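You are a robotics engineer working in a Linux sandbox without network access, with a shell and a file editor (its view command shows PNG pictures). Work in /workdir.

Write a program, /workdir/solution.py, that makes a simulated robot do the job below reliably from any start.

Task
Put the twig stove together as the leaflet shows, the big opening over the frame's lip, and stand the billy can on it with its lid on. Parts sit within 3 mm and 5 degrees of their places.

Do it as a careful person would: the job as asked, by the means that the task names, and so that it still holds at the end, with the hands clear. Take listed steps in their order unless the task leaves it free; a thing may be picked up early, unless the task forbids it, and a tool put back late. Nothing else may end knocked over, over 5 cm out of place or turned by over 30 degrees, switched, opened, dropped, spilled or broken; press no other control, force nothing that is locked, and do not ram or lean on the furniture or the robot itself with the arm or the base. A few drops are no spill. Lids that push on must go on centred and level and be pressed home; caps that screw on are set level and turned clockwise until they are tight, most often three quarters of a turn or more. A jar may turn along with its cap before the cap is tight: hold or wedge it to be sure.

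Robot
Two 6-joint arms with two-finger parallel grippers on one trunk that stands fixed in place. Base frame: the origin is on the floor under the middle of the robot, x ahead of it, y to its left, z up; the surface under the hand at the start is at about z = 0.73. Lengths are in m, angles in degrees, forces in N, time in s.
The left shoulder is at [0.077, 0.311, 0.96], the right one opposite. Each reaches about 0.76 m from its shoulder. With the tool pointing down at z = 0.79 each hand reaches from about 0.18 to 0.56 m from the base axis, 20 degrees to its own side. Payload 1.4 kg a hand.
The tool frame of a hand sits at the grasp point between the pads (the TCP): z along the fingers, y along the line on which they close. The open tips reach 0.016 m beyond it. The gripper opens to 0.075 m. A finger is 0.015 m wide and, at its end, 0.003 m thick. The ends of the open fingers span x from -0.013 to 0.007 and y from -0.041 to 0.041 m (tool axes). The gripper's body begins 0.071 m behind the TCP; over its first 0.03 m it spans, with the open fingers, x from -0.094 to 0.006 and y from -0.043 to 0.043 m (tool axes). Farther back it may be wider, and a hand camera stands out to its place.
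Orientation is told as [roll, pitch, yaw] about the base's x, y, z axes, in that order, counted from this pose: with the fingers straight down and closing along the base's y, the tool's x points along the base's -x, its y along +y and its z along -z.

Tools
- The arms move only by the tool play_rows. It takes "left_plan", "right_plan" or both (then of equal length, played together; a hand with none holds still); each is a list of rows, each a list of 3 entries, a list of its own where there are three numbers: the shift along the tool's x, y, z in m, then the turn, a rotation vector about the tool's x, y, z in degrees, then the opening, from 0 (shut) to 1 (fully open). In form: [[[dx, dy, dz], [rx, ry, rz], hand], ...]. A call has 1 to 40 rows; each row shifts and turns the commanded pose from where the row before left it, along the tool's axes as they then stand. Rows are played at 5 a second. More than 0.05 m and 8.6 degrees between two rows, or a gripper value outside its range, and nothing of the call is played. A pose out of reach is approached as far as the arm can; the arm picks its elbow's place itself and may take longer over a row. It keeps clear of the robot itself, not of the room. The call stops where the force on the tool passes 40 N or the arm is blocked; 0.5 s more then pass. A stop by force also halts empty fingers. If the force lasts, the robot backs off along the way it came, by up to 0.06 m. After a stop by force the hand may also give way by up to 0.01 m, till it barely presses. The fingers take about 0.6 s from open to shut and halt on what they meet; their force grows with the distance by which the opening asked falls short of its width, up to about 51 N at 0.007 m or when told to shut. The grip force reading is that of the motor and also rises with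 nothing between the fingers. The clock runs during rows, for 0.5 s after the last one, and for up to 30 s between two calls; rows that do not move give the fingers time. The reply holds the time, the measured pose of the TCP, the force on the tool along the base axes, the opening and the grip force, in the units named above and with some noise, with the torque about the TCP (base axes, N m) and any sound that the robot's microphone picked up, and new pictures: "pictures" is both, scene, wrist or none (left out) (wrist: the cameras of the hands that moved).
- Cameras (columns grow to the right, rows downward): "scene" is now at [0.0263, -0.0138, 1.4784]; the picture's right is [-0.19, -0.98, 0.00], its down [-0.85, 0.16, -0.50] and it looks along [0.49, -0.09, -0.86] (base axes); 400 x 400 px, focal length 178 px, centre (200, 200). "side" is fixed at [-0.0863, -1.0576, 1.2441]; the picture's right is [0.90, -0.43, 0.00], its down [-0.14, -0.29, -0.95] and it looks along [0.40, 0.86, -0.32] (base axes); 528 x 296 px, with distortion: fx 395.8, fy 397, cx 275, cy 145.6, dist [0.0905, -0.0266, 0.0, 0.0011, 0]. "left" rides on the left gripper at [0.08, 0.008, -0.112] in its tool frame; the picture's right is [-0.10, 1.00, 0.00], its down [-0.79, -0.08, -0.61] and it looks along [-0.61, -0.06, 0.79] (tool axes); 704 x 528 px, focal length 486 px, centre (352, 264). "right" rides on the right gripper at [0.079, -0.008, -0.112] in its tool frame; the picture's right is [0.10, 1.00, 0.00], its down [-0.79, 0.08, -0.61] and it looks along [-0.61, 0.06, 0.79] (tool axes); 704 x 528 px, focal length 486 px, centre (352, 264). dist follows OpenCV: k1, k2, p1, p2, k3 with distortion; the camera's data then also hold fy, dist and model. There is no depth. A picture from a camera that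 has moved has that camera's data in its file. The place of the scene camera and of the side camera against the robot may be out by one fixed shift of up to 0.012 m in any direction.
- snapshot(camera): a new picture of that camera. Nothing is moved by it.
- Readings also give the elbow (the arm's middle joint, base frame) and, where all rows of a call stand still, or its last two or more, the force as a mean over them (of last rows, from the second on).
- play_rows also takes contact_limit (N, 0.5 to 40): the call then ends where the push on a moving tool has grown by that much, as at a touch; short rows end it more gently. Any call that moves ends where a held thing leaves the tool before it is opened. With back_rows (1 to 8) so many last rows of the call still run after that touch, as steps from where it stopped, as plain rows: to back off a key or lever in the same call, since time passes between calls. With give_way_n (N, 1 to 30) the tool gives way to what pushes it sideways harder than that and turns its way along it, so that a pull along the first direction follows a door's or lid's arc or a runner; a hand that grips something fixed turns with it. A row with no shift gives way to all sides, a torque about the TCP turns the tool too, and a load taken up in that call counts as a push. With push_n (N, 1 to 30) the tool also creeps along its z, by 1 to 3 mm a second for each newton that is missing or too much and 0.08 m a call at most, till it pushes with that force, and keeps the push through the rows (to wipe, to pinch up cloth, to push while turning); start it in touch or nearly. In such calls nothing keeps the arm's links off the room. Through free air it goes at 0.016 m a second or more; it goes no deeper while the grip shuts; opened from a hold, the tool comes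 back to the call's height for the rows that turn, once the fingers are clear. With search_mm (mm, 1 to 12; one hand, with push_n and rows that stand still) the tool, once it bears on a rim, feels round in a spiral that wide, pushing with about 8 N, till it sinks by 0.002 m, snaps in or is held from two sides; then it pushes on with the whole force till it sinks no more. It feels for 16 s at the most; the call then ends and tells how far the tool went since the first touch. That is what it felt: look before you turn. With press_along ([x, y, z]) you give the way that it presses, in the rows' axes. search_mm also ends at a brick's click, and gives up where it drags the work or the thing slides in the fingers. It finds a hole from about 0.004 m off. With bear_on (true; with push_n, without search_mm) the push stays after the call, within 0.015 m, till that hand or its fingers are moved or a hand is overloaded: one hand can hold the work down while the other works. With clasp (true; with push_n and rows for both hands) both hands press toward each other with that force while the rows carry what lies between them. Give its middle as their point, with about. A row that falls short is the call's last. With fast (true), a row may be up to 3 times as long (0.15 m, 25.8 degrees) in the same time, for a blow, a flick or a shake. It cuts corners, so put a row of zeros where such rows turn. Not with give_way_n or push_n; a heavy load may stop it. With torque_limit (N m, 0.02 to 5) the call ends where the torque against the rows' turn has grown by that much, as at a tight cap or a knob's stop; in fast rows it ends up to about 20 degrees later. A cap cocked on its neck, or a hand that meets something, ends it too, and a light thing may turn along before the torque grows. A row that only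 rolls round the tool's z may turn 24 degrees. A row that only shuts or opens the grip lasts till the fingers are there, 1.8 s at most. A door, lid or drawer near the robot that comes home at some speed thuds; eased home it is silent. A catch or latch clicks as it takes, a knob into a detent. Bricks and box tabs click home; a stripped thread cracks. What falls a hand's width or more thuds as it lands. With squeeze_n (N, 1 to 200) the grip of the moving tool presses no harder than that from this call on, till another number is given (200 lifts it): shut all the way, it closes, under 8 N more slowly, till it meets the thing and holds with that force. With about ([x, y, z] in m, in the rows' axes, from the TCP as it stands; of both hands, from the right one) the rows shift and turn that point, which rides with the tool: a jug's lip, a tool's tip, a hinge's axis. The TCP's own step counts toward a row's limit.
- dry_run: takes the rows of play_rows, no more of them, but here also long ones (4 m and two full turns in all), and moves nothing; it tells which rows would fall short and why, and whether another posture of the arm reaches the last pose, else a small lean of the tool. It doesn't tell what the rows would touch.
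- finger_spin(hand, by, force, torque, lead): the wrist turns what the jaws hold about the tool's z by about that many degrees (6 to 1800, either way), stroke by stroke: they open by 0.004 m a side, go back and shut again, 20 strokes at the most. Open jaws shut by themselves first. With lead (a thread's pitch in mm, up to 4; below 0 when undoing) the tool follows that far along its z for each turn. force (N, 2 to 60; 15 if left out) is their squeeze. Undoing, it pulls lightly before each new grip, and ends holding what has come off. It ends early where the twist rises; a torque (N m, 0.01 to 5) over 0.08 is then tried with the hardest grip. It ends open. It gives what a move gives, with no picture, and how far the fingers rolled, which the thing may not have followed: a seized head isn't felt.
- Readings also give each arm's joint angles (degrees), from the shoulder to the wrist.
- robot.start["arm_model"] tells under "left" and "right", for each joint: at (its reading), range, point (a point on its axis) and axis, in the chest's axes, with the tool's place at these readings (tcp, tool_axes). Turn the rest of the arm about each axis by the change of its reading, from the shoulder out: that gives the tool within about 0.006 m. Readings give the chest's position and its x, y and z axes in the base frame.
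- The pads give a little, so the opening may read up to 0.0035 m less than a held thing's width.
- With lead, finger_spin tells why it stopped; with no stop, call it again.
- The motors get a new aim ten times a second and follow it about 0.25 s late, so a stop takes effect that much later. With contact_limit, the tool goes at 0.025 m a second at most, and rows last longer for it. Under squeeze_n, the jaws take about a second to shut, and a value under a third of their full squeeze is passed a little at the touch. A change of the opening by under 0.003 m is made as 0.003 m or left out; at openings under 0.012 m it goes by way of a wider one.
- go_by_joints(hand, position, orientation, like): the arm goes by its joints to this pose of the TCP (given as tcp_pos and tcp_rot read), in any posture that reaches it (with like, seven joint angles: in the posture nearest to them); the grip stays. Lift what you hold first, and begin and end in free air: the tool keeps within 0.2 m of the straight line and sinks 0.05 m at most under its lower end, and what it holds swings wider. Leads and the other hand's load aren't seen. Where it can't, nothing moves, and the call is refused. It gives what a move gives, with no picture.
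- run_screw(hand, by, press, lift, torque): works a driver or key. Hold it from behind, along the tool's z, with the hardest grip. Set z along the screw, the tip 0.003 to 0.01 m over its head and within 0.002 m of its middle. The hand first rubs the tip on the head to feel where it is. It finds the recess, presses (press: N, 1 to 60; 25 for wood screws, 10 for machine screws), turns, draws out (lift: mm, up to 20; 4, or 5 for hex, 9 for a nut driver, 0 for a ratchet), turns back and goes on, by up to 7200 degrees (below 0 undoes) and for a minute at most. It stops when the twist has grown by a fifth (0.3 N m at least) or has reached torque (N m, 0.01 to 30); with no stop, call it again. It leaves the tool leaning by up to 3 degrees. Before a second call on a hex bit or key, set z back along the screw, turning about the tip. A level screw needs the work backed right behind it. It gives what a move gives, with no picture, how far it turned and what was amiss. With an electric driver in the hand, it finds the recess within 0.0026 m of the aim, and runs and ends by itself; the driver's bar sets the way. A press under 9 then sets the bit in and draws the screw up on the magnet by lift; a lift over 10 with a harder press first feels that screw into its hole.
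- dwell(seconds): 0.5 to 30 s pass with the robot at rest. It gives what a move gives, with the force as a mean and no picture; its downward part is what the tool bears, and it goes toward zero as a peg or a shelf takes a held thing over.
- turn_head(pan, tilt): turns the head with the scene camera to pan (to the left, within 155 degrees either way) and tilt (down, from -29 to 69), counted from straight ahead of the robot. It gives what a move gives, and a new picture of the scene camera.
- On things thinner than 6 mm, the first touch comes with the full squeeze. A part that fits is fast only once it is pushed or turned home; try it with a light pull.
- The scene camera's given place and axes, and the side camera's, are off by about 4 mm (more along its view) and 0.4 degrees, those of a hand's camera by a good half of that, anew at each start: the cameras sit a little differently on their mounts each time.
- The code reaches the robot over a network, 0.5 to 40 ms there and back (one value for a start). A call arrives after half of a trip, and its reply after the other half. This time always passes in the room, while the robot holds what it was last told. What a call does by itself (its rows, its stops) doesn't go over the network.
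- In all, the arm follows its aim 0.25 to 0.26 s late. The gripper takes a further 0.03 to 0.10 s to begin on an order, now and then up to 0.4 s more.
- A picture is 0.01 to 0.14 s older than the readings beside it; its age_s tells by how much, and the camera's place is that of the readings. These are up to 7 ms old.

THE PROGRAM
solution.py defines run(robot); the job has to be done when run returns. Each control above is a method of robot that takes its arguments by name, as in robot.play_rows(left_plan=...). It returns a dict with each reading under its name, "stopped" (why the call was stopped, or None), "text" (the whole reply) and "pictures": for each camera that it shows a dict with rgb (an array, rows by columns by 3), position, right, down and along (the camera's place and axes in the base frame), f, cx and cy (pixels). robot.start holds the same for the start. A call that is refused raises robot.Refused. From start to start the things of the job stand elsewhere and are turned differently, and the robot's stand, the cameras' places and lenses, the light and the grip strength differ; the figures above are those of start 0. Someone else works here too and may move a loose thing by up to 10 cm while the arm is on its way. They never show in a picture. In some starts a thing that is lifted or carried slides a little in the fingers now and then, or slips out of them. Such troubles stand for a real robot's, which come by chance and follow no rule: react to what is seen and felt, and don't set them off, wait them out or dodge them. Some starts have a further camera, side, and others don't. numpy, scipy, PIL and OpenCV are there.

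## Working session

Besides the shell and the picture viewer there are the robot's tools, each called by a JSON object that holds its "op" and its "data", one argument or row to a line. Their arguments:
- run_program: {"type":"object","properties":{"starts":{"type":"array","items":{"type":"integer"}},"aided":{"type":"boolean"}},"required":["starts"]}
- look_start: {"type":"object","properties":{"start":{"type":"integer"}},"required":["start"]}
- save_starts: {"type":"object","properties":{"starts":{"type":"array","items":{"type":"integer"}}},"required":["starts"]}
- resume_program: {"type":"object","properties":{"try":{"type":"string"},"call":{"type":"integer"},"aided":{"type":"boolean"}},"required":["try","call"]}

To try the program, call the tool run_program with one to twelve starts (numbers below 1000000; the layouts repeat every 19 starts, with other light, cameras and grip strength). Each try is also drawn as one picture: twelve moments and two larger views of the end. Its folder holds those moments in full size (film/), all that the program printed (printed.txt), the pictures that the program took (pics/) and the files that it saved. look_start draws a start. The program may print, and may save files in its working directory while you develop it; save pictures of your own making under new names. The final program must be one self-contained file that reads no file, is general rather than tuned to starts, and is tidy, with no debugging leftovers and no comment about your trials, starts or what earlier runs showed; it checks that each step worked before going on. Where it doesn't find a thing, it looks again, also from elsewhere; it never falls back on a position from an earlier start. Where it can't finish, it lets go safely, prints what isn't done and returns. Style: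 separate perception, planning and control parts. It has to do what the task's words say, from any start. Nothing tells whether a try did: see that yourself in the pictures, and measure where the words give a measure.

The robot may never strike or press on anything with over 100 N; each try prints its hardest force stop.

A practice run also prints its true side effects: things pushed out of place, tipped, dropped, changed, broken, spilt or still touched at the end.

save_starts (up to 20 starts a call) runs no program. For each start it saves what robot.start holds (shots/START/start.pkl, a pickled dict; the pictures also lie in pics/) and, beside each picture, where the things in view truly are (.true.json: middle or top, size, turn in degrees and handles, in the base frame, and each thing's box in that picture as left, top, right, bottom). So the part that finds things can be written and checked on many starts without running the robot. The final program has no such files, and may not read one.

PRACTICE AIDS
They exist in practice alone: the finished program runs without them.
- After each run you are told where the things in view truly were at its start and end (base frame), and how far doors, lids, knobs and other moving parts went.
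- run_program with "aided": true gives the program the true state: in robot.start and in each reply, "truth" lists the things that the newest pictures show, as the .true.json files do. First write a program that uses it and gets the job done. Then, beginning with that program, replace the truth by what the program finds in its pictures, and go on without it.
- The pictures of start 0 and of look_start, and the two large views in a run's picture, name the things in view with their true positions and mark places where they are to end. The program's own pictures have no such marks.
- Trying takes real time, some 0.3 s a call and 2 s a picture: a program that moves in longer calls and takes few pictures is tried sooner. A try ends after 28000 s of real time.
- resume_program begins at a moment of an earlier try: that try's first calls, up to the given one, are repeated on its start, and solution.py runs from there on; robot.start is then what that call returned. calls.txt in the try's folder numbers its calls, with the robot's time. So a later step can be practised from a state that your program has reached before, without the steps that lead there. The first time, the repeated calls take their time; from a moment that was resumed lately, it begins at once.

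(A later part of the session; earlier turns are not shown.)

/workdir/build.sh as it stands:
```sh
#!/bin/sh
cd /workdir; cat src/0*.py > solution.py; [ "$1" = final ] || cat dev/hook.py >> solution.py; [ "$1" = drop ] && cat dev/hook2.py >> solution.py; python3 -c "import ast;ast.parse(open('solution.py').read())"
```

```bash
cd /workdir; cat src/08*
```

```text
# ======================================================================================================
# Control
# ======================================================================================================

BRISK, STEADY, GENTLE = 36 * MM, 22 * MM, 7 * MM         # way per row
FRICTION = np.array([0.12, 0.68, 0.45, 0.42, 0.18, 0.12]) * DEG      # by which a turning joint trails its command
TRIM_GAINS = np.array([0.8, 0.8, 0.45, 0.45, 0.8, 0.8])              # lower for the joints that stick and slip
SLIGHT_TURN, SCATTER, MOST_BIAS = 0.15 * DEG, 1.5 * DEG, 4 * DEG
THINNEST = 0.6 * MM                                      # of what the fingers may hold
ROWS_PER_CALL = 40
MISS_WEIGHTS = np.array([1, 1, 0.4, 0.03, 0.03, 0.05])
HEADROOM = 20 * MM


def reading(reply, side):
    rotation = Rotation.from_euler('xyz', reply[side + '_tcp_rot'], degrees=True).as_matrix()
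    return pose(rotation, reply[side + '_tcp_pos']) @ TOOL_DOWN


def miss(actual, wanted):
    """How far something is off its pose, with most weight on where it is sideways."""
    turned = motion_between(wanted, actual)[3:]
    return np.linalg.norm(np.r_[actual[:3, 3] - wanted[:3, 3], wanted[:3, :3] @ turned] * MISS_WEIGHTS)


def directions(start, path):
    """The way, from -1 to 1, in which each joint is turning at each posture of a path."""
    ways, behind = [], start
    for posture in path:
        behind = np.clip(behind, posture - SLIGHT_TURN, posture + SLIGHT_TURN)
        ways.append((posture - behind) / SLIGHT_TURN)
    return np.array(ways)


class Drive:
    """Moves one arm. Its soft joints come to rest short of their command, so it aims that much beyond."""

    def __init__(self, robot, world, arm):
        self.robot, self.world, self.arm = robot, world, arm
        self.command = forward(arm.side, arm.read).tool
        self.aim, self.bias = arm.joints, np.zeros(6)    # the last posture asked for, and each joint's steady lag
        self.width = FULL_OPENING

    @property
    def dropped(self):
        """The part that the hand should hold, if its fingers have shut on nothing."""
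        return self.world.held(self.arm) if self.width < THINNEST else None

    def _play(self, rows):
        side = self.arm.side
        for first in range(0, len(rows), ROWS_PER_CALL):
            plan = [[row[:3].tolist(), (row[3:] / DEG).tolist(), float(self.arm.opening)]
                    for row in rows[first:first + ROWS_PER_CALL]]
            try:
                reply = self.robot.play_rows(**{side + '_plan': plan})
            except self.robot.Refused as refusal:
                self.command = forward(side, self.arm.read).tool
                raise Failure(f'a move of the {side} arm was refused ({refusal})') from refusal
            for arm in self.world.arms:
                self.world.take_reading(arm, reading(reply, arm.side))
            self.width = reply[side + '_grip_width']
            if reply['stopped']:
                self.command = reading(reply, side)
                raise Failure(f'the {side} arm was stopped ({reply["stopped"]})')
            if self.dropped:
                raise Failure(f'the {self.dropped.name} has slipped out')

    def _trim(self, wanted):
        """Learns from how far the joints are off a posture. Too large a bias is moved into the command."""
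        side, short = self.arm.side, wanted - self.arm.joints
        self.bias = self.bias + short - (1 - TRIM_GAINS) * np.clip(short, -SCATTER, SCATTER)
        if abs(self.bias).max() > MOST_BIAS:
            self.command, self.bias = forward(side, backward(side, self.command)[0] - self.bias).tool, np.zeros(6)

    def follow(self, path, pace, touching=False):
        """Goes through these postures (true joint angles) and comes to rest."""
        arm, rows, path = self.arm, [], np.array(path)
        commands = path - arm.error_at(path) + self.bias + FRICTION * directions(arm.joints, path)
        for target in forward(arm.side, np.clip(commands, JOINT_LOW, JOINT_HIGH)).tool:
            motion = motion_between(self.command, target)
            count = int(max(np.linalg.norm(motion[:3]) / (1.3 * pace), np.linalg.norm(motion[3:]) / (8 * DEG))) + 1
            for place in line(self.command, target, count):
                rows.append(motion_between(self.command, place))
                self.command = place
        self.aim = path[-1]
        self._play(rows + [np.zeros(6)])
        if not touching:
            self._trim(self.aim)

    def travel(self, corners):
        """Goes along a route, with a short rest at each corner so as not to cut it."""
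        path, last, pace = [], self.arm.joints, STEADY if self.world.held(self.arm) else BRISK
        for corner in corners:
            path += [*joint_line(self.arm.side, last, corner, pace), corner]
            last = corner
        self.follow(path, pace)

    def _postures(self, places, body):
        joints, slack = self.arm.solve(places @ inverse(body.pose) @ self.arm.tool.pose)
        if slack[-1] < -3:
            raise Failure(f'the {self.arm.side} arm does not reach that far')
        return joints

    def glide(self, goal, body, touching=False):
        """Takes the tool, or a body that goes with it, straight to goal."""
        places = line(body.pose, goal, int(gap(body.pose, goal) / GENTLE) + 1)
        self.follow(self._postures(places, body), GENTLE, touching)

    def rise(self, height):
        self.glide(raised(self.arm.tool.pose, height), self.arm.tool)

    def relax(self):
        """Stops pushing, if something holds the arm off its aim."""
        if gap(forward(self.arm.side, self.aim).tool, self.arm.pose) > 4 * MM:
            self.follow([self.arm.joints], GENTLE, touching=True)

    def retreat(self, height):
        """Takes the tool up by height: straight, or as much back along its fingers as the reach demands."""
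        tool = self.arm.tool.pose
        back = tool @ shift(z=height / min(tool[2, 2], -0.5))
        goals = line(raised(tool, height), back, 3)
        goals = np.vstack([[raised(tool, height)], goals])
        self.glide(goals[np.argmax(np.minimum(self.arm.solve(goals)[1], 1))], self.arm.tool)

    def settle(self, goal, body, tolerance, tries=6):
        """Brings a body that goes with the tool to goal, going by the readings; tells how far off it stays."""
        stuck = 0
        for _ in range(tries):
            before = miss(body.pose, goal)
            if before < tolerance or stuck == 2:
                break
            self.glide(goal, body)
            stuck = stuck + 1 if miss(body.pose, goal) > max(0.9 * before, 5 * MM) else 0
        return miss(body.pose, goal)

    def sink(self, seat, body, low, stride, push):
        """Lowers a body over a seat till it is low, or lags by push behind its aim; tells its height.

        It may touch things on the way, so it is trimmed only sideways.
        """
        aim = height = body.pose[2, 3] - seat[2, 3]
        for _ in range(20):
            if height < low or height - aim > push:
                break
            aim -= min(stride, height - low + 1.3 * MM)
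            self.glide(raised(seat, aim), body, touching=True)
            height = body.pose[2, 3] - seat[2, 3]
            self._trim(self._postures(raised(seat, height)[None], body)[0])
        return height

    def drag(self, goal, body):
        """Slides a body over the bench to goal, aiming beyond it by as much as it stays behind."""
        aim = goal
        for _ in range(3):
            self.glide(aim, body, touching=True)
            behind = motion_between(body.pose, goal) * (1, 1, 0, 0, 0, 1)
            if not 2.5 * MM < gap(twist(behind), np.eye(4)) < 30 * MM:
                break
            aim = aim @ twist(0.8 * behind)

    def set_fingers(self, opening):
        self.arm.opening = opening
        self._play([np.zeros(6)] * 4)

    def picture(self):
        return self.robot.snapshot(camera=self.arm.side)['pictures'][self.arm.side]


class Pilot:
    """Takes the arms about the bench, clear of the things and of each other."""

    def __init__(self, robot, world, random):
        self.world, self.random, self.patch = world, random, None
        self.drives = {arm: Drive(robot, world, arm) for arm in world.arms}

    def space(self, arm, opening=None, other_postures=()):
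        return live_space(self.world, self.patch, arm, opening, other_postures)

    def withdraw(self, arm):
        """Lifts a hand till neither it nor its load is in or against anything, straight up if it reaches."""
        space, tool = self.space(arm), arm.tool.pose
        space.other_arm = None
        if space.clearance(arm.joints[None])[0] >= 4 * MM:
            return
        up, back, inward = np.array([0, 0, 1]), -tool[:3, 2], SHOULDER[arm.side] - tool[:3, 3]
        inward /= np.linalg.norm(inward)
        for way in (up, (up + back) / 2, back, (2 * up + inward) / 3, (up + inward) / 2, (up + 3 * inward) / 4):
            goals = np.array([shift(*way * length) @ tool for length in np.arange(5, 140, 5) * MM])
            joints, slack = arm.solve(goals)
            way_out = (space.clearance(joints) > 8 * MM) & (slack > -3)
            if way_out.any():
                return self.drives[arm].glide(goals[way_out.argmax()], arm.tool)
        raise Failure(f'the {arm.side} hand cannot get clear')

    def make_way(self, arm, postures):
        """Parks the other arm if it is near any of these postures of an arm."""
        space = self.space(arm)
        space.solids = []
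        beside_other = space.clearance(postures)
        space.other_arm = None
        if (beside_other < np.minimum(space.clearance(postures), 40 * MM)).any():
            self.park(self.world.other(arm))

    def try_route(self, arm, goal, opening):
        """Takes an arm to a posture if there is a clear route past the other one; tells if so."""
        self.withdraw(arm)
        route = plan_route(self.space(arm, max(arm.opening, opening)), goal, self.random)
        if route is not None:
            arm.opening = opening
            self.drives[arm].travel(route)
        return route is not None

    def park(self, arm):
        if abs(arm.joints - PARKED[arm.side]).max() > 6 * DEG and not self.try_route(arm, PARKED[arm.side], arm.opening):
            raise Failure(f'there is no clear way back for the {arm.side} arm')

    def travel(self, arm, goal, opening):
        """Takes an arm to a posture by a clear route; the other one makes way if it has to."""
        self.make_way(arm, goal[None])
        if not self.try_route(arm, goal, opening):
            self.park(self.world.other(arm))
            if not self.try_route(arm, goal, opening):
                raise Failure(f'there is no clear way for the {arm.side} arm')

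    def hover(self, arm, tool, height, opening):
        """Takes the tool to a height over a pose, or a little more, and tells the postures of the way down."""
        heights = (height + HEADROOM, height + HEADROOM / 2, height, height / 2, 0)
        joints, slack = arm.solve(np.array([raised(tool, height) for height in heights]))
        self.make_way(arm, joints)
        self.travel(arm, joints[0 if slack[0] > 3 else 1 if slack[1] > 3 else 2], opening)
        return joints[2:]
```

```bash
cd /workdir; sed -n 1,300p src/09*
```

```text
# ======================================================================================================
# The job: the kit, and keeping track of it
# ======================================================================================================

# How deep a part slides in, how far the arm may lag in seating it, how near the middle it has to be set,
# and its play once it is there.
BETWEEN_POSTS = Fitting(88 * MM, 8 * MM, 1.2 * MM, spread((2, 2, 0.6), (0.7, 0.7, 2)))
IN_SLOTS = Fitting(88 * MM, 16 * MM, 4 * MM, spread((1, 0.4, 0.8), (0.4, 0.6, 0.4)))
IN_NOTCHES = Fitting(14 * MM, 5 * MM, 1.7 * MM, spread((2, 0.6, 0.7), (8, 0.6, 0.6)))
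ON_BARS = Fitting(0.0, 2 * MM, 1.2 * MM, spread((8, 8, 0.6), (1, 1, 10)))
IN_RIM = Fitting(7 * MM, 3 * MM, 2.5 * MM, spread((1, 1, 0.8), (1.2, 1.2, 10)))
IN_RACK = Fitting(16 * MM, 8 * MM, 4 * MM, spread((3, 0.6, 0.8), (2, 1, 1)))
IN_REST = IN_RACK._replace(depth=8 * MM)


class Kit:
    """The things of the job and the leaflet's steps."""

    def __init__(self):
        self.frame = frame = Thing('frame', FRAME, Blob(IRON, 0.012, 0.062))
        self.lid = lid = Thing('lid', LID, Blob(GREEN, 0.008, 0.045))
        self.can = can = Thing('billy can', CAN, Blob(GREEN, 0.012, 0.042))
        self.rack = rack = Thing('plate holder', RACK, Blob(TAN, 0.04, 0.08))
        self.rest = rest = Thing('bar rest', REST, Blob(TAN, 0.016, 0.04))
        self.grate = grate = Thing('grate', GRATE, Blob(RUST, 0.017, 0.05))
        sheet = Blob(TAN, 0.002, 0.05)
        feed = Thing('feed plate', FEED_PLATE, sheet, rack, RACK_SLOTS[0])
        vents = [Thing('vent plate', VENT_PLATE, sheet, rack, slot) for slot in RACK_SLOTS[1:]]
        self.bars = bars = [Thing('pot bar', BAR, Blob(IRON, 0.002, 0.03), rest, slot) for slot in REST_SLOTS]
        self.things = [frame, lid, can, rack, rest, grate, feed, *vents, *bars]
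        self.steps = [
            Step([grate], frame, [GRATE_SEAT], BETWEEN_POSTS),
            Step(vents, frame, VENT_SEATS, IN_SLOTS),
            Step([feed], frame, [FEED_SEAT], IN_SLOTS),
            Step(bars, frame, BAR_SEATS, IN_NOTCHES),
            Step([can], frame, [CAN_SEAT], ON_BARS),
            Step([lid], can, [LID_SEAT], IN_RIM),
        ]

    def rank(self, part):
        return next(k for k, step in enumerate(self.steps) if part in step.parts)

    def step_of(self, part):
        return self.steps[self.rank(part)]

    def stacked(self):
        """Those of the bars, the can and the lid that lie on their bases, from the lowest up."""
        return [part for part in (*self.bars, self.can, self.lid) if part.parent is self.step_of(part).base]


class Scout:
    """Finds the things and looks at them."""

    def __init__(self, robot, world, pilot, random):
        self.robot, self.world, self.pilot, self.random = robot, world, pilot, random
        self.missed = []                                 # things that may not be where they were

    def sighting(self, arm):
        return Sighting(self.world, arm, self.pilot.drives[arm].picture())

    def _would_show(self, arm, focus):
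        shown = [len(self.world.shown(arm, arm.camera.pose, [thing]).points) for thing in focus
                 if not thing.shape.edge_on((inverse(thing.pose) @ arm.camera.pose)[:3, 3])]
        return max(shown, default=0) > 3 * FEWEST_POINTS

    def expect(self, arms, focus):
        """Looks with these hands, and fails if one of the things in focus is not about where it should be."""
        evidence = Counter()
        for arm in [arm for arm in arms if self._would_show(arm, focus)] or arms:
            evidence.update(self.sighting(arm).check(focus))
        gone = [thing for thing in evidence if evidence[thing] < 0]
        self.missed = [thing for thing in dict.fromkeys(self.missed + gone) if evidence[thing] <= 0]
        for thing in focus:
            if thing in gone or thing.root in gone:
                raise Failure(f'the {thing.name} is not where it was')

    def watch(self, helper, part, base, way_down=()):
        """Takes the free hand to where it sees a part and its base well, clear of the other arm's way."""
        planner = ViewPlanner(self.world, self.pilot.space(helper, 1.0, way_down), self.random)
        for view in planner.fitting(part, base)[:4]:
            if self.pilot.try_route(helper, view.joints, 1.0):
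                return

    def view_whole(self, thing, eyes):
        """A sighting by the free hand that can best see a thing, from somewhere other than eyes."""
        views = [view for arm in self.world.arms if not self.world.held(arm)
                 for view in ViewPlanner(self.world, self.pilot.space(arm, 1.0), self.random).whole(thing, eyes)[:3]]
        for view in sorted(views, key=lambda view: -view.worth):
            if self.pilot.try_route(view.arm, view.joints, 1.0):
                eyes.append(view.arm.camera.pose[:3, 3])
                return self.sighting(view.arm)
        raise Failure(f'no hand can look at the {thing.name}')

    def _overview(self):
        for arm in self.world.arms:
            self.pilot.park(arm)
        return self.robot.turn_head(pan=0, tilt=58)['pictures']['scene']

    def _guess(self, thing, picture, taken):
        tints = [member.blob.tint for member in self.world.family(thing)]
        self.world.put(thing, None, on_bench(*likely_place(picture, thing.blob, tints, taken), 0), UNKNOWN_PLACE)
        thing.lost = True

    def _read_mark(self, sighting, thing):
        """Whether a picture shows a thing's lip or handle where it is expected. If elsewhere, it is taken as seen."""
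        angle = sighting.mark_turn(thing)
        if angle is not None and abs(angle) > 3:
            self.world.put(thing, thing.parent, thing.local @ turn('z', angle), spread((2, 2, 0.5), (0.15, 0.15, 2)))
            sighting.follow(self.world.family(thing))
        return angle is not None and abs(angle) < 6

    def check_turn(self, thing, eyes):
        """Looks at a thing from new sides till one bears out which way it is turned; tells if one does."""
        for _ in range(6):
            sighting = self.view_whole(thing, eyes)
            if sighting.follow(self.world.family(thing)) < 0:
                break
            if self._read_mark(sighting, thing):
                return True
        return False

    def _confirm(self, thing):
        """Whether the hand cameras find a lost thing near its guessed place, and which way it is turned.

        Unless it shows plainly and cannot be mistaken, two views have to agree.
        """
        eyes, places = [], []
        while thing.lost and len(places) < 4 and len(eyes) < len(places) + 2:
            sighting = self.view_whole(thing, eyes)
            share = sighting.search(thing)
            if share and thing.shape.mark:
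                self._read_mark(sighting, thing)
                thing.lost = not self.check_turn(thing, eyes)
                break
            if share:
                agreed = any(gap(nearest_turn(thing, place), thing.pose) < 22 * MM for place in places)
                places.append(thing.pose)
                if agreed or share > SEEN_PLAINLY and not thing.shape.look_alikes:
                    thing.lost = False
                    sighting.check(self.world.family(thing))
        return not thing.lost

    def find(self, thing, picture=None):
        """Finds a thing on the bench: the head camera tells where to look, the hand cameras make sure."""
        failed = []
        for _ in range(6):
            picture = picture or self._overview()
            others = [(other.pose[:2, 3], 1.5 * other.blob.radius) for other in self.world.things
                      if other.on_bench and not other.lost and other not in self.missed]
            self._guess(thing, picture, others + failed)
            place = thing.pose[:2, 3]
            if self._confirm(thing):
                thing.home = thing.pose if thing.home is None else thing.home
                return
            failed, picture = failed + [(place, 50 * MM)] if len(failed) < 3 else [], None
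        raise Failure(f'the {thing.name} is nowhere to be seen')

    def is_at(self, thing, parent, local):
        """Whether good views show a thing about there, alone or with what it carries."""
        eyes = []
        if parent is not thing.parent or local is not thing.local:
            self.world.put(thing, parent, local, spread(1, 1))
        thing.lost = False
        self.world.loosen(thing, thing.slip)
        for _ in range(3):
            evidence = self.view_whole(thing, eyes).check([thing]).get(thing, 0)
            if evidence > 2 and thing.shape is CAN and not thing.in_hand:
                self.check_turn(thing, eyes)
            if abs(evidence) > 2:
                return evidence > 0
        return False

    def relocate(self, thing, places):
        """Looks for a missed thing at these places, which are (parent, pose), and then all over the bench."""
        for parent, local in places:
            if self.is_at(thing, parent, local):
                break
        else:
            if thing.in_hand:
                raise Failure(f'the {thing.name} does not show in the hand')
            self.world.put(thing, None, upright(thing.pose), UNKNOWN_PLACE)
            thing.lost = True
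            self.find(thing)
        self.missed = [other for other in self.missed if other is not thing]

    def survey(self):
        """Finds the whole kit and marks off its patch of the bench."""
        if self.pilot.patch is None:
            for arm in self.world.arms:
                self.pilot.drives[arm].travel([PARKED[arm.side]])
        picture, taken = self._overview(), []
        loose = [thing for thing in self.world.things if thing.on_bench]
        for thing in loose:
            self._guess(thing, picture, taken)
            taken.append((thing.pose[:2, 3], 1.5 * thing.blob.radius))
        circle = np.column_stack([np.cos(np.arange(16) * np.pi / 8), np.sin(np.arange(16) * np.pi / 8)])
        self.pilot.patch = Patch([place + 0.8 * radius * circle for place, radius in taken])
        for thing in loose:
            self.find(thing, picture)
        outlines = []
        for thing, (place, _) in zip(loose, taken):
            back = place - thing.pose[:2, 3]
            moved_left = 45 * MM < np.linalg.norm(back) < 130 * MM and back[1] < 0 < place[1]
            outline = np.vstack([apply(member.pose, member.shape.skeleton) for member in self.world.family(thing)])
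            outlines.append(outline + (0, back[1] * moved_left, 0))
        self.pilot.patch = Patch([outline[:, :2] for outline in outlines], free_to_the_left(picture, np.vstack(outlines)))


# ======================================================================================================
# The job: handling the parts
# ======================================================================================================

SQUARE = 1.8 * DEG
LAST_BIT = 1.7 * MM                                      # a part settles by itself; a hand would push it aside
LIGHT_PUSH = 5.5 * MM                                    # lag of the arm at the mouth of a seat
PUT_DOWN = spread((4, 4, 0.5), (0.15, 0.15, 4))


class Fitter:
    """Takes up parts and seats them, looking before and after each move."""

    def __init__(self, world, pilot, scout):
        self.world, self.pilot, self.scout, self.drives = world, pilot, scout, pilot.drives

    def grasp(self, arm, part, grip):
        """Shuts the fingers on a part, having looked at it from just above."""
        drive, options = self.drives[arm], GRIPS[part.shape]
        self.pilot.hover(arm, part.pose @ grip, options.rise, options.opening)
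        for _ in range(4):
            self.scout.expect([arm], [part])
            goal = raised(part.pose @ grip, options.rise)
            off = miss(arm.tool.pose, goal)
            drive.settle(goal, arm.tool, 1.5 * MM)
            if off < 4 * MM:
                break
        goal = part.pose @ grip
        drive.glide(goal, arm.tool, touching=True)
        if gap(arm.tool.pose, goal) < 9 * MM and drive.settle(goal, arm.tool, 1.5 * MM) < 4 * MM:
            drive.set_fingers(0.0)
            if max(THINNEST, options.width - 4 * MM) < drive.width < options.width + 4 * MM:
                return
        self.let_go(arm, part)
        self.scout.missed.append(part)
        raise Failure(f'the fingers did not get round the {part.name}')

    def let_go(self, arm, part):
        """Eases off, opens the fingers and lifts them clear."""
        drive, options = self.drives[arm], GRIPS[part.shape]
        drive.relax()
        drive.set_fingers(options.opening)
        drive.retreat(options.rise)

    def pick(self, arm, part, grip):
        """Takes up a part and makes sure that it came along."""
        lift, below = lift_out(part, self.world.scene()), part.root
        self.grasp(arm, part, grip)
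        self.world.pinch(arm, part, grip)
        if below is not part:
            self.world.loosen(below, on_bench_spread(1, 0.7))
        self.drives[arm].rise(lift)
        self.scout.expect([arm], [part])

    def height_seen(self, part, base, seat):
        """Looks at a part and its base, and tells how high it is over its seat."""
        self.world.loosen(part, spread(0.2, 0.2))
        self.world.loosen(base.root, on_bench_spread(0.2, 0.15))
        self.scout.expect(self.world.arms, [base, part])
        return seat_error(part, base, seat)[2]

    def align(self, arm, part, base, seat, mouth):
        """Brings a held part down to just over the mouth of its seat, as the hand cameras see it."""
        drive = self.drives[arm]
        for _ in range(4):
            drive.settle(raised(base.pose @ seat, mouth + 10 * MM), part, 1.5 * MM, tries=3)
            height = self.height_seen(part, base, seat)
            if miss(part.pose, raised(base.pose @ seat, height)) < 2.5 * MM:
                break
        drive.settle(raised(base.pose @ seat, mouth + 4 * MM), part, 0.7 * MM)

    def enter(self, arm, part, step, seat):
        """Leads a held part through the mouth of its seat."""
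        low = max(step.fitting.depth - 8 * MM, 4 * MM)
        for _ in range(6):
            self.align(arm, part, step.base, seat, step.fitting.depth)
            if self.drives[arm].sink(step.base.pose @ seat, part, low, 5 * MM, LIGHT_PUSH) < low + 2 * MM:
                return
        raise Failure(f'the {part.name} does not go in')

    def seat(self, arm, part, step, seat):
        """Takes a part that has entered its seat down to just short of its end, in the seat's middle."""
        drive, base, fitting = self.drives[arm], step.base, step.fitting
        for _ in range(7):
            if drive.sink(base.pose @ seat, part, LAST_BIT + MM, 20 * MM, fitting.push) < 2 * LAST_BIT:
                drive.settle(raised(base.pose @ seat, LAST_BIT), part, 0.6 * fitting.leeway)
            height = self.height_seen(part, base, seat)
            error = seat_error(part, base, seat)
            if height < 2 * LAST_BIT and np.hypot(*error[:2]) < fitting.leeway and abs(error[5]) < SQUARE:
                return
```

```bash
cd /workdir; sed -n 300,600p src/09*; cat dev/hook.py dev/hook2.py
```

```text
                return
        if height > 3 * LAST_BIT:
            raise Failure(f'the {part.name} does not go down')

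    def place(self, arm, part, step, seat):
        """Puts a held part in its seat and lets go."""
        base = step.base
        way_down = self.pilot.hover(arm, base.pose @ seat @ inverse(part.local), step.fitting.depth + HOVER, 0.0)
        self.scout.watch(self.world.other(arm), part, base, way_down)
        self.height_seen(part, base, seat)
        self.enter(arm, part, step, seat)
        self.seat(arm, part, step, seat)
        self.world.attach(part, base, spread(1.2, 1.2))
        self.let_go(arm, part)
        self.world.bed(part, base, seat, step.fitting.play)
        self.scout.expect(self.world.arms, [base, part])

    def release(self, arm, place=None):
        """Lowers what a hand holds, where it is or over a place on the bench, till it rests; then lets go."""
        part = self.world.held(arm)
        try:
            self.drives[arm].sink(upright(part.pose) if place is None else place, part, -6 * MM, 8 * MM, 8 * MM)
        finally:
            self.world.put(part, None, upright(part.pose), PUT_DOWN)
            self.scout.missed.append(part)
            self.let_go(arm, part)

    def set_down(self, arm, part, place):
        """Stands a held part on the bench."""
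        self.pilot.hover(arm, place @ inverse(part.local), HOVER, 0.0)
        self.release(arm, place)

    def slide(self, stroke):
        """Slides a thing to another place on the bench."""
        arm, thing = stroke.arm, stroke.thing
        way = line(thing.pose, stroke.goal, 4) @ inverse(thing.pose) @ stroke.handle.pose @ stroke.grip
        self.pilot.make_way(arm, arm.solve(way)[0])
        self.grasp(arm, stroke.handle, stroke.grip)
        self.world.attach(thing, arm.tool, spread(1.5, 2))
        try:
            self.drives[arm].drag(stroke.goal, thing)
        finally:
            self.world.put(thing, None, upright(thing.pose), PUT_DOWN)
            self.scout.missed.append(thing)
            self.let_go(arm, stroke.handle)


# ======================================================================================================
# The job: the leaflet's steps in order
# ======================================================================================================

PLACE_TOLERANCE, TURN_TOLERANCE = 3 * MM, 4.5 * DEG
BAR_TIPPING = spread((1, 0.5, 0.1), (7, 0.1, 0.4))
PATIENCE = 16                                            # rounds that seat nothing more


def attempt(action, *arguments):
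    try:
        action(*arguments)
    except Failure as failure:
        print(f'Setback: {failure}.')


class Builder:
    """Decides what the job needs next, and has it done."""

    def __init__(self, robot):
        self.kit, random = Kit(), np.random.default_rng(0)
        arms = [Arm(side, reading(robot.start, side), robot.start['pictures'][side]) for side in (LEFT, RIGHT)]
        self.world = World(arms, self.kit.things)
        self.pilot = Pilot(robot, self.world, random)
        self.scout = Scout(robot, self.world, self.pilot, random)
        self.fitter = Fitter(self.world, self.pilot, self.scout)
        self.seats, self.rejections = {}, Counter()
        self.planner, self.inspected = None, False

    def open_steps(self):
        """What is left of each step."""
        steps = [step._replace(parts=[part for part in step.parts if part not in self.seats],
                               seats=[seat for seat in step.seats
                                      if not any(seat is self.seats.get(part) for part in step.parts)])
                 for step in self.kit.steps]
        return [step for step in steps if step.parts]

    def seat_of(self, part):
        """The seat that a part sits in, if any.

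        To allow for the cameras' errors it asks for more than the task does, until a part has failed three times.
        """
        step, lenient = self.kit.step_of(part), self.rejections[part] >= 3
        wanted = step.fitting.leeway + (1.1 if part in self.seats else 0.6) * MM
        for seat in step.seats * (part.parent is step.base):
            error = seat_error(part, step.base, seat)
            offset, angle = np.linalg.norm(error.reshape(2, 3), axis=1)
            snug = offset < wanted and abs(error[5]) < 2 * SQUARE
            if offset < PLACE_TOLERANCE and angle < TURN_TOLERANCE and (snug or lenient):
                return seat
        return None

    def judge(self, part):
        """Notes whether a part is seated, and tells so."""
        self.seats[part] = self.seat_of(part)
        if self.seats[part] is None:
            del self.seats[part]
            self.rejections[part] += 1
        return part in self.seats

    def recover(self):
        """Finds again what has slipped out of a hand or has been missed."""
        for drive in self.pilot.drives.values():
            part = drive.dropped
            if part:
                step = self.kit.step_of(part)
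                places = [(step.base, seat) for seat in step.seats] + [(part.holder, part.home)] * bool(part.holder)
                places = [(parent, local) for parent, local in places
                          if np.linalg.norm((parent.pose @ local - part.pose)[:2, 3]) < 25 * MM]
                self.world.put(part, None, upright(part.pose), UNKNOWN_PLACE)
                part.lost = True
                self.scout.missed.append(part)
                self.fitter.let_go(drive.arm, part)
                self.scout.relocate(part, places)
                self.judge(part)
        while self.scout.missed:
            thing = min(self.scout.missed, key=lambda thing: thing.root is not thing)
            self.scout.relocate(thing, [(thing.parent, thing.local)])
            if thing in self.seats:
                self.judge(thing)

    def needed_stroke(self, steps):
        """The shift of a thing on the bench that the arms need to reach what is left, if they need one.

        While the frame is without plates it is easily moved, so then its site has to suit all steps well.
        """
        planner, kit, scene = self.planner, self.kit, self.world.scene()
        early = len(self.world.family(kit.frame)) <= 2 and not any(part.in_hand for part in steps[0].parts)
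        if planner.rehearse(steps if early else steps[:1], scene) >= (GOOD if early else USABLE):
            return None

        def ease(imagined):
            return min((planner.ease(plate, imagined) for plate in self.world.family(kit.rack)[1:]), default=AMPLE)

        stroke = planner.better_place(kit.rack, ease, scene) if ease(scene) < GOOD else None
        if stroke:
            return stroke
        movable = [thing for thing in (kit.rest, kit.lid, kit.can, kit.grate) if thing.on_bench]
        for ahead in (steps, steps[:1]):
            now = planner.rehearse(ahead, scene)
            if now >= GOOD:
                return None
            merit, stroke = SitePlanner(planner, kit.frame, ahead, scene).plan(scene, movable)
            if max(merit, now) > USABLE:
                return stroke if merit > now + STROKE_COST else None
        return None

    def put_back(self, arm):
        """Returns what a hand holds to its holder, or to the bench."""
        part = self.world.held(arm)
        if part.holder:
            step = Step([part], part.holder, [part.home], IN_RACK if part.holder is self.kit.rack else IN_REST)
            slots = part.home @ equal_turns(part.shape)
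            reach = merits(arm, part.holder.pose @ slots @ inverse(part.local), [0, step.fitting.depth + HOVER])
            self.fitter.place(arm, part, step, slots[reach.argmax()])
        else:
            merit, place = self.planner.free_place(arm, part, inverse(part.local), self.world.scene())
            if merit < 0:
                raise Failure(f'there is no room to put the {part.name} down')
            self.fitter.set_down(arm, part, place)

    def take_off(self, part):
        """Takes a part away from one under it that has to be set again."""
        scene, picks = self.world.scene(), []
        for arm in self.world.arms:
            tools, merit = self.planner.picks(arm, part, scene)
            for k in np.argsort(-merit)[:3]:
                putting = AMPLE if part.holder else self.planner.free_place(arm, part, tools[k], scene)[0]
                picks.append((min(merit[k], putting), arm, tools[k]))
        merit, arm, grip = max(picks, key=lambda pick: pick[0], default=(-1, None, None))
        if merit < 0:
            raise Failure(f'no arm can take the {part.name} off')
        self.seats.pop(part, None)
        self.fitter.pick(arm, part, grip)

    def work_on(self, steps):
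        """Does the next thing that the first of the open steps needs."""
        step, scene = steps[0], self.world.scene()
        for arm in self.world.arms:
            if self.world.held(arm) not in [None, *step.parts]:
                return self.put_back(arm)
        for part in reversed(self.kit.stacked()):
            if self.kit.rank(part) > self.kit.rank(step.parts[0]):
                return self.take_off(part)
        stroke = self.needed_stroke(steps)
        if stroke:
            return self.fitter.slide(stroke)
        move = max(self.planner.moves(step, scene), key=lambda move: (
            move.part not in scene, move.part.parent is step.base, (step.base.pose @ move.seat)[:2, 3].sum()))
        if move.merit < GOOD and move.part.on_bench:
            stroke = self.planner.better_place(move.part, lambda imagined: self.planner.moves(step, imagined)[0].merit,
                                               scene, np.arange(-150, 151, 30) if move.part.shape.symmetry else [0])
            if stroke:
                return self.fitter.slide(stroke)
        if move.merit < 0 and move.part.in_hand:
            return self.put_back(next(arm for arm in self.world.arms if self.world.held(arm)))
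        if move.merit < 0:
            raise Failure(f'no arm can take the {move.part.name} to its place')
        if not move.part.in_hand:
            return self.fitter.pick(move.arm, move.part, move.grip)
        self.inspected = False
        self.fitter.place(move.arm, move.part, step, move.seat)
        if not self.judge(move.part):
            raise Failure(f'the {move.part.name} is not seated')

    def inspect(self):
        """Looks over the bars, which easily tip in their notches, and what stands on them, with the hands off."""
        kit, parts = self.kit, [part for part in self.kit.stacked() if part in self.seats]
        for arm in self.world.arms:
            self.scout.watch(arm, kit.can, kit.frame)
        shifts = {part: BAR_TIPPING if part in kit.bars else spread(1, 0.5) for part in parts}
        for part in parts:
            self.world.loosen(part, shifts[part])
        for _ in range(2):
            self.scout.expect(self.world.arms, [kit.frame, *parts])
        for part in parts:
            eyes = []
            while len(eyes) < 2 and (self.seat_of(part) is None or self.world.doubt(part, kit.frame)[3, 3] > (2 * DEG) ** 2):
                self.world.loosen(part, shifts[part])
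                self.scout.view_whole(part, eyes).check([part])
        if kit.lid not in parts:
            self.scout.check_turn(kit.can, [])
        for part in parts:
            self.judge(part)
        self.inspected = True

    def advance(self):
        """Does the next thing that the job needs."""
        if self.planner is None:
            self.scout.survey()
            self.planner = BenchPlanner(self.world, self.pilot.patch)
        self.recover()
        if self.kit.can in self.seats and not self.inspected:
            self.inspect()
        elif self.open_steps():
            self.work_on(self.open_steps())

    def build(self):
        """Works till the stove has passed its inspection, or till many rounds have seated nothing more."""
        most_seated, idle_rounds = 0, 0
        while (self.open_steps() or not self.inspected) and idle_rounds < PATIENCE:
            attempt(self.advance)
            idle_rounds = 0 if len(self.seats) > most_seated else idle_rounds + 1
            most_seated = max(most_seated, len(self.seats))

    def leave(self):
        """Empties the hands, takes them clear and tells what is not done."""
        for arm in self.world.arms:
            for way in (self.put_back, self.put_back, self.fitter.release):
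                if self.world.held(arm):
                    attempt(way, arm)
            attempt(self.pilot.park, arm)
        missing = [part.name for step in self.open_steps() for part in step.parts]
        if missing:
            print('Not done; not in place:', ', '.join(missing) + '.')
        else:
            print('The stove is built.' if self.inspected else 'The stove is built, but its last check is not done.')


def run(robot):
    builder = Builder(robot)
    builder.build()
    builder.leave()


# ---- development hook (not part of the final program) ----
import pickle, time, traceback
np.set_printoptions(suppress=True, precision=1, linewidth=200)
LOG = []; T0 = time.time(); DEPTH = [0]; TRUTH = [None]; MOVES = []; NPIC = [0]
TRACE = open('trace.txt', 'w'); _print = print
def say(*a): _print('%4.0f' % (time.time() - T0), ' ' * DEPTH[0], *a, file=TRACE, flush=True)
def print(*a): _print(*a); _print(*a, file=TRACE, flush=True)
def tilt_of(a): return np.arccos(np.clip(a[2, 2], -1, 1)) / DEG
def show(x):
    if isinstance(x, Thing): return x.name
    if isinstance(x, Arm): return x.side
    if isinstance(x, Stroke): return f'{x.thing.name} by {x.arm.side}/{x.handle.name} m{x.merit:.0f} d{(x.goal - x.thing.pose)[:2, 3] / MM} r{yaw_of(inverse(x.thing.pose) @ x.goal):.0f}'
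    if isinstance(x, float): return '%.1f' % (x * 1000)
    if isinstance(x, np.ndarray) and x.shape == (4, 4): return 'tilt%.0f' % (180 - tilt_of(x)) if x[2, 2] < 0 else 'at%s' % (x[:3, 3] / MM).round()
    return ''
def traced(cls, name, after=None):
    f = getattr(cls, name)
    def g(self, *a, **k):
        say(name, *[show(x) for x in a]); DEPTH[0] += 1
        try:
            r = f(self, *a, **k)
            if after: after(self, r, *a)
            return r
        finally: DEPTH[0] -= 1
    setattr(cls, name, g)
def true_err(part, base, seat):
    names = {'frame': 'stove frame', 'grate': 'fire grate', 'lid': 'billy lid'}; off = {'frame': (0, -18, 50), 'billy can': (20.5, 0, 34), 'grate': (0, 0, 18.8), 'lid': (0, 0, 15), 'pot bar': (0, 0, 9)}
    def tp(t):
        c = [x for x in TRUTH[0] or [] if x['name'] == names.get(t.name, t.name)]
        if not c: return None
        x = min(c, key=lambda x: np.linalg.norm(x['centre'] - apply(t.pose, np.array(off.get(t.name, (0, 0, 50))) * MM)))
        return shift(*x['centre']) @ turn('z', x['yaw']) @ shift(*(-MM * np.array(off.get(t.name, (0, 0, 50))))), x['tilt']
    p, b = tp(part), tp(base)
    if p is None or b is None: return ''
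    l = inverse(b[0] @ seat) @ p[0]; return f'TRUE {l[:3, 3] / MM} yaw {(yaw_of(l) + 90) % 180 - 90:.0f} tilt {p[1]}'
def err(self, r, arm, part, base, seat, *a):
    e = seat_error(part, base, seat); say('= err', e[:3] / MM, e[3:] / DEG, true_err(part, base, seat), [x['tilt'] for x in TRUTH[0] or [] if x['name'] == 'pot bar'] if part.shape.rounds else '')
traced(Scout, 'find'); traced(Pilot, 'hover'); traced(Scout, 'relocate'); traced(Builder, 'put_back'); traced(Builder, 'take_off'); traced(Builder, 'leave')
traced(Builder, 'inspect', lambda s, r: [err(s, r, None, p, s.kit.step_of(p).base, q) for p, q in list(s.seats.items())])
_b = World.bed
def b(self, part, base, seat, play):
    r = _b(self, part, base, seat, play); say('bed', r, seat_error(part, base, seat)[:3] / MM); return r
World.bed = b
_sf = Drive.set_fingers
def sf(self, o):
    _sf(self, o)
    if not o: say('width %.1f' % (self.width / MM))
Drive.set_fingers = sf
for n in ('pick', 'slide', 'grasp'): traced(Fitter, n)
traced(Fitter, 'place', lambda s, r, arm, part, step, seat: err(s, r, arm, part, step.base, seat))
traced(Fitter, 'align'); traced(Fitter, 'seat')
_hs = Fitter.height_seen
def hs(self, part, base, seat):
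    r = _hs(self, part, base, seat); err(self, r, None, part, base, seat); return r
Fitter.height_seen = hs
_si = Sighting.__init__
def si(self, world, arm, picture):
    _si(self, world, arm, picture); NPIC[0] += 1
    self.rec = dict(n=NPIC[0], side=arm.side, openings=[a.opening for a in world.arms], pic={**picture, 'rgb': cv2.imencode('.jpg', picture['rgb'], [1, 93])[1]}, opening=arm.opening, mount=arm.mount, fits=[], truth=TRUTH[0], t=time.time() - T0); LOG.append(self.rec); keep(self)
def keep(self):
    w = self.world
    self.rec.update(cam=self.arm.camera.pose, poses=[(t.name, t.pose, t.root.lost) for t in w.things], joints=[a.joints for a in w.arms], errors=[a.errors for a in w.arms], tools=[a.tool.pose for a in w.arms])
Sighting.__init__ = si
_m = Photo.match; LAST = []
def m(self, members, guesses, cov, blocked):
    r = _m(self, members, guesses, cov, blocked); LAST.append(r); return r
Photo.match = m
def spied(name):
    f = getattr(Sighting, name)
    def g(self, x):
        LAST.clear(); t = x[0] if isinstance(x, list) else x; was = self._in_camera(t); r = f(self, x); keep(self)
        if LAST:
            d = motion_between(was, self._in_camera(t))
            self.rec['fits'].append(f"{t.name.split()[-1]}{'*' if isinstance(x, list) and len(x) > 1 else ''}:" + '/'.join('%.2f' % q.share for q in LAST) + f"n{LAST[0].count}" + (f' d{np.linalg.norm(d[:3]) / MM:.1f},{np.linalg.norm(d[3:]) / DEG:.1f}' if name != 'mark_turn' and r > 0 else f' ({r and round(float(r), 1)})'))
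            if name != 'follow': say('#%d' % self.rec['n'], self.arm.side[0], name, self.rec['fits'][-1])
        return r
    setattr(Sighting, name, g)
for n in ('follow', 'search', 'mark_turn'): spied(n)
_c = Sighting.check
def c(self, focus):
    r = _c(self, focus); say('#%d' % self.rec['n'], self.arm.side[0], ' | '.join(self.rec['fits'])); return r
Sighting.check = c
_s = Drive.settle
def s(self, goal, body, tol, tries=6):
    n = len(MOVES); r = _s(self, goal, body, tol, tries)
    if len(MOVES) > n: say('settle', len(MOVES) - n, 'moves -> %.1f' % (r / MM))
    return r
Drive.settle = s
_d = Drive.sink
def d(self, seat, body, low, stride, push):
    out = []; g = self.glide
    def gl(goal, b, touching=False): g(goal, b, touching); out.append('%.1f,%.1f,%.1f/%.1f' % (*((inverse(seat) @ b.pose)[:3, 3] / MM), (b.pose[2, 3] - goal[2, 3]) / MM))
    self.glide = gl; was = (inverse(seat) @ body.pose)[:3, 3] / MM
    try: return _d(self, seat, body, low, stride, push)
    finally: del self.glide; say('sink from', was, 'to %.0f:' % (low / MM), *out)
Drive.sink = d
_t = Drive._trim
def t_(self, wanted):
    _t(self, wanted)
    if not self.bias.any(): say('!! rebase', (wanted - self.arm.joints) / DEG)
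Drive._trim = t_
_dr = Drive.drag
def dr(self, goal, body):
    _dr(self, goal, body); m = motion_between(goal, body.pose); say('dragged', m[:3] / MM, m[3:] / DEG)
Drive.drag = dr
_f = Drive.follow
def f(self, path, pace, touching=False):
    b = dict(side=self.arm.side, q0=self.arm.read, c0=backward(self.arm.side, self.command)[0], aim=path[-1] - self.arm.error_at(path[-1]), n=len(path), touching=touching, lag=self.bias, held=bool(self.world.held(self.arm)))
    _f(self, path, pace, touching); MOVES.append(dict(b, q1=self.arm.read, c1=backward(self.arm.side, self.command)[0], pic=NPIC[0], reply=REPLY[0]))
Drive.follow = f
REPLY = [None]
class Spy:
    def __init__(self, robot): self.r = robot; self.start = robot.start; self.Refused = robot.Refused
    def __getattr__(self, n):
        def g(**k):
            r = getattr(self.r, n)(**k)
            if r.get('truth'):
                old = {x['name']: x['centre'] for x in TRUTH[0] or []}; TRUTH[0] = r['truth']
                for x in r['truth']:
                    if x['name'] in ('stove frame', 'plate holder', 'bar rest') and x['name'] in old and np.linalg.norm(np.subtract(old[x['name']], x['centre'])) > .0025: say('TRUE move of', x['name'], np.subtract(x['centre'], old[x['name']]) / MM, x['yaw'])
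            if n == 'play_rows': REPLY[0] = {a: b for a, b in r.items() if a not in ('pictures', 'truth', 'text')}
            if n == 'turn_head': LOG.append(dict(head=r['pictures']['scene']))
            if r.get('stopped'): say('TEXT', r['text'][:600].replace('\n', ' / '))
            if r.get('stopped') or 'sound' in r.get('text', '') or 'heard' in r.get('text', ''): say('!!', r.get('stopped'), [l for l in r['text'].split('\n') if 'sound' in l or 'heard' in l])
            return r
        return g
_run = run
def run(robot):
    try: _run(Spy(robot))
    except StopIteration: pass
    except Exception: print(traceback.format_exc()[-900:])
    finally: say('end'); pickle.dump((LOG, MOVES), open('log.pkl', 'wb'))

_adv = Builder.advance
def adv(self):
    try: _adv(self)
    finally: pickle.dump((LOG, MOVES), open('log.pkl', 'wb'))
Builder.advance = adv

# ---- drop tests: a sheet is let fall on purpose; the state can be saved and taken up again ----
import json, os, re
CFG = json.load(open('/workdir/dev/cfg.json'))
START = int(re.search(r'start(\d+)', os.getcwd()).group(1))
CALLS = [0]; PICKED = []; ARMED = [None]; BUILDER = [None]
def dump_state(B, name='state.pkl'):
    W, K = B.world, B.kit; bodies = list(W.index)
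    seat_id = lambda p, q: next(k for k, s in enumerate(K.step_of(p).seats) if s is q)
    pickle.dump(dict(cov=W.covariance, calls=CALLS[0],
        arms=[dict(read=a.read, errors=a.errors, opening=a.opening, mount=a.mount, tool=a.tool.local, camera=a.camera.local, lens=a.lens,
                   drive={k: v for k, v in vars(B.pilot.drives[a]).items() if k in ('command', 'aim', 'bias', 'width')}) for a in W.arms],
        things=[(None if t.parent is None else bodies.index(t.parent), t.local, t.lost, t.home) for t in K.things],
        seats={K.things.index(p): seat_id(p, q) for p, q in B.seats.items()}, patch=PATCH[0]), open(name, 'wb'))
    say('STATE saved at call', CALLS[0])
def load_state(B, path):
    S = pickle.load(open(path, 'rb')); W, K = B.world, B.kit; bodies = list(W.index)
    W.covariance[:] = S['cov']
    for a, s in zip(W.arms, S['arms']):
        a.read, a.errors, a.opening, a.mount, a.tool.local, a.camera.local, a.lens = (s[k] for k in ('read', 'errors', 'opening', 'mount', 'tool', 'camera', 'lens'))
        a.correct(0); vars(B.pilot.drives[a]).update(s['drive'])
    for t, (p, local, lost, home) in zip(K.things, S['things']):
        t.parent, t.local, t.lost, t.home = None if p is None else bodies[p], local, lost, home
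    for p, k in S['seats'].items(): B.seats[K.things[p]] = K.step_of(K.things[p]).seats[k]
    B.pilot.patch = Patch(*S['patch']); B.planner = BenchPlanner(W, B.pilot.patch)
PATCH = [None]; _pi = Patch.__init__
def pi(self, *a): PATCH[0] = a; _pi(self, *a)
Patch.__init__ = pi
_ga = Spy.__getattr__
def ga(self, n):
    g = _ga(self, n)
    def h(**k): CALLS[0] += 1; return g(**k)
    return h
Spy.__getattr__ = ga
_bi = Builder.__init__
def bi(self, robot):
    BUILDER[0] = self
    if CFG.get('resume'):
        start = robot.start; robot.start = pickle.load(open('/workdir/shots/0/start.pkl', 'rb')); _bi(self, robot); robot.start = start
        load_state(self, CFG['resume'][str(START)])
    else: _bi(self, robot)
Builder.__init__ = bi
_pk = Fitter.pick
def pk(self, arm, part, grip):
    _pk(self, arm, part, grip)
    if part.shape.sheet and part not in PICKED:
        PICKED.append(part); plan = CFG.get('drops', {}).get(str(START))
        if plan and plan[0] == len(PICKED) - 1 and not CFG.get('resume'): ARMED[0] = (arm, plan[1])
Fitter.pick = pk
_pl = Drive._play
def pl(self, rows):
    if ARMED[0] and ARMED[0][0] is self.arm and len(rows) > 8:
        k = ARMED[0][1]; ARMED[0] = None; side = self.arm.side; say('DROP at row', k)
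        plan = [[r[:3].tolist(), (r[3:] / DEG).tolist(), 0.0 if i < k else 0.13] for i, r in enumerate(rows[:k + 2])]
        self.robot.play_rows(**{side + '_plan': plan})
        reply = self.robot.play_rows(**{side + '_plan': [[[0, 0, 0], [0, 0, 0], 0.0]] * 3})
        for r in rows[k + 2:][::-1]: self.command = self.command @ inverse(twist(r))
        self.world.take_reading(self.arm, reading(reply, side)); self.width = reply[side + '_grip_width']; self.aim = self.arm.joints
        dump_state(BUILDER[0])
        if CFG.get('look'): look_round(BUILDER[0], self)
        raise Failure('dropped on purpose')
    try: _pl(self, rows)
    except Failure:
        if self.dropped and not os.path.exists('state.pkl'): dump_state(BUILDER[0])
        raise
Drive._play = pl
def look_round(B, drive):
    part = drive.dropped; middle = (part.pose + part.holder.pose @ part.home) / 2
    B.world.put(part, None, upright(part.pose), UNKNOWN_PLACE); part.lost = True
    B.fitter.let_go(drive.arm, part)
    disc = Shape(); disc.circle((0, 0, 0), 130); disc.circle((0, 0, 30), 60)
    area = Thing('area', disc, None); area.local = on_bench(*middle[:2, 3], 0); eyes = []
    for _ in range(5):
        B.scout.view_whole(area, eyes).check([]); LOG[-1]['area'] = area.local; LOG[-1]['part'] = B.kit.things.index(part)
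    B.scout._overview()
    say('TRUTH', [(x['name'], x['centre'], x['yaw'], x['tilt']) for x in TRUTH[0] if ('plate' in x['name'] or 'bar' in x['name'])])
    raise StopIteration
```

```bash
cd /workdir; ./build.sh; tail -5 solution.py; cat dev/s.sh; cat dev/fs.py; ls runs | tail -30
```

```text
_adv = Builder.advance
def adv(self):
    try: _adv(self)
    finally: pickle.dump((LOG, MOVES), open('log.pkl', 'wb'))
Builder.advance = adv
#!/bin/sh
# short log
grep -E "^Setb|^Try|^Not|^Could|^The|!!|TRUE move|^ *[0-9]+  (pick|place|slide|relocate|put_back|take_off|inspect|leave|find|end)|^ *[0-9]+   = err|Traceback|Error|width" /workdir/runs/$1/trace.txt | cut -c1-${2:-150} | awk '/= err/{l=$0;next} {if(l)print l; l=""; print}'
"""fs.py STARTS: offline search for the fallen sheet"""
from rb import *
ims=[]
for s in sys.argv[1:]:
    L,M=mont.load(f'022_start{s}');R=[r for r in L if 'area' in r][:int(__import__('os').environ.get('NV',5))]
    t=[x for x in [y for r in L[::-1] if 'area' in r for y in r['truth']] if x.get('tilt',0)>6 and ('plate' in x['name'] or 'bar' in x['name'])][0]
    F=None;t0=time.time()
    for r in R:
        W,arm,ph=rebuild(r);part=W.things[r['part']]
        F=F or FallenSheet(W,part,np.random.default_rng(int(__import__('os').environ.get('SEED',0))));F.world,F.part=W,part
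        class S: pass
        S.arm,S.photo=arm,ph;F.add(S)
    holder=W.things[4 if part.shape is BAR else 3]
    slots=[(holder,q) for q in (REST_SLOTS if part.shape is BAR else RACK_SLOTS) if not any(np.linalg.norm((holder.pose@q-x.pose)[:3,3])<.008 for x in W.things if x is not part)]
    res=F.likeliest(part.pose[:2,3],slots)
    p=res and (res[1] if res[0] is None else res[0].pose@res[1])
    print(s,'%.0fs'%(time.time()-t0),'off stop',((t['centre'][:2]-part.pose[:2,3])/MM).round(),np.round([x[0] for x in F.rated]).astype(int),res and ((apply(p,cen(part))-t['centre'])/MM).round(1),res and '%.0f/%d'%(np.arccos(p[2,2])/DEG,t['tilt']))
    if res:
        v=max(F.views,key=lambda v:len(visible_edges(v[0].picture,v[0].free,inverse(v[2])@p,[(part.shape,I4)],v[3]).points))
        im=overlay(v[0].picture,v[0].free,[(inverse(v[2])@p,[(part.shape,I4)])],1,v[3]);u=project(v[0].picture,apply(inverse(v[2])@p,cen(part))).astype(int)
        ims.append(cv2.copyMakeBorder(im,200,200,200,200,0)[u[1]+50:u[1]+350,u[0]+25:u[0]+375])
mont.save(mont.grid(ims,4))
020_start15
020_start16
020_start3
020_start4
020_start5
020_start6
020_start7
020_start9
021_start10
021_start11
021_start12
021_start13
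021_start14
021_start17
021_start18
021_start43
021_start6
021_start8
022_start100
022_start101
022_start102
022_start103
022_start104
022_start105
022_start106
022_start107
022_start108
022_start109
022_start110
022_start111
```

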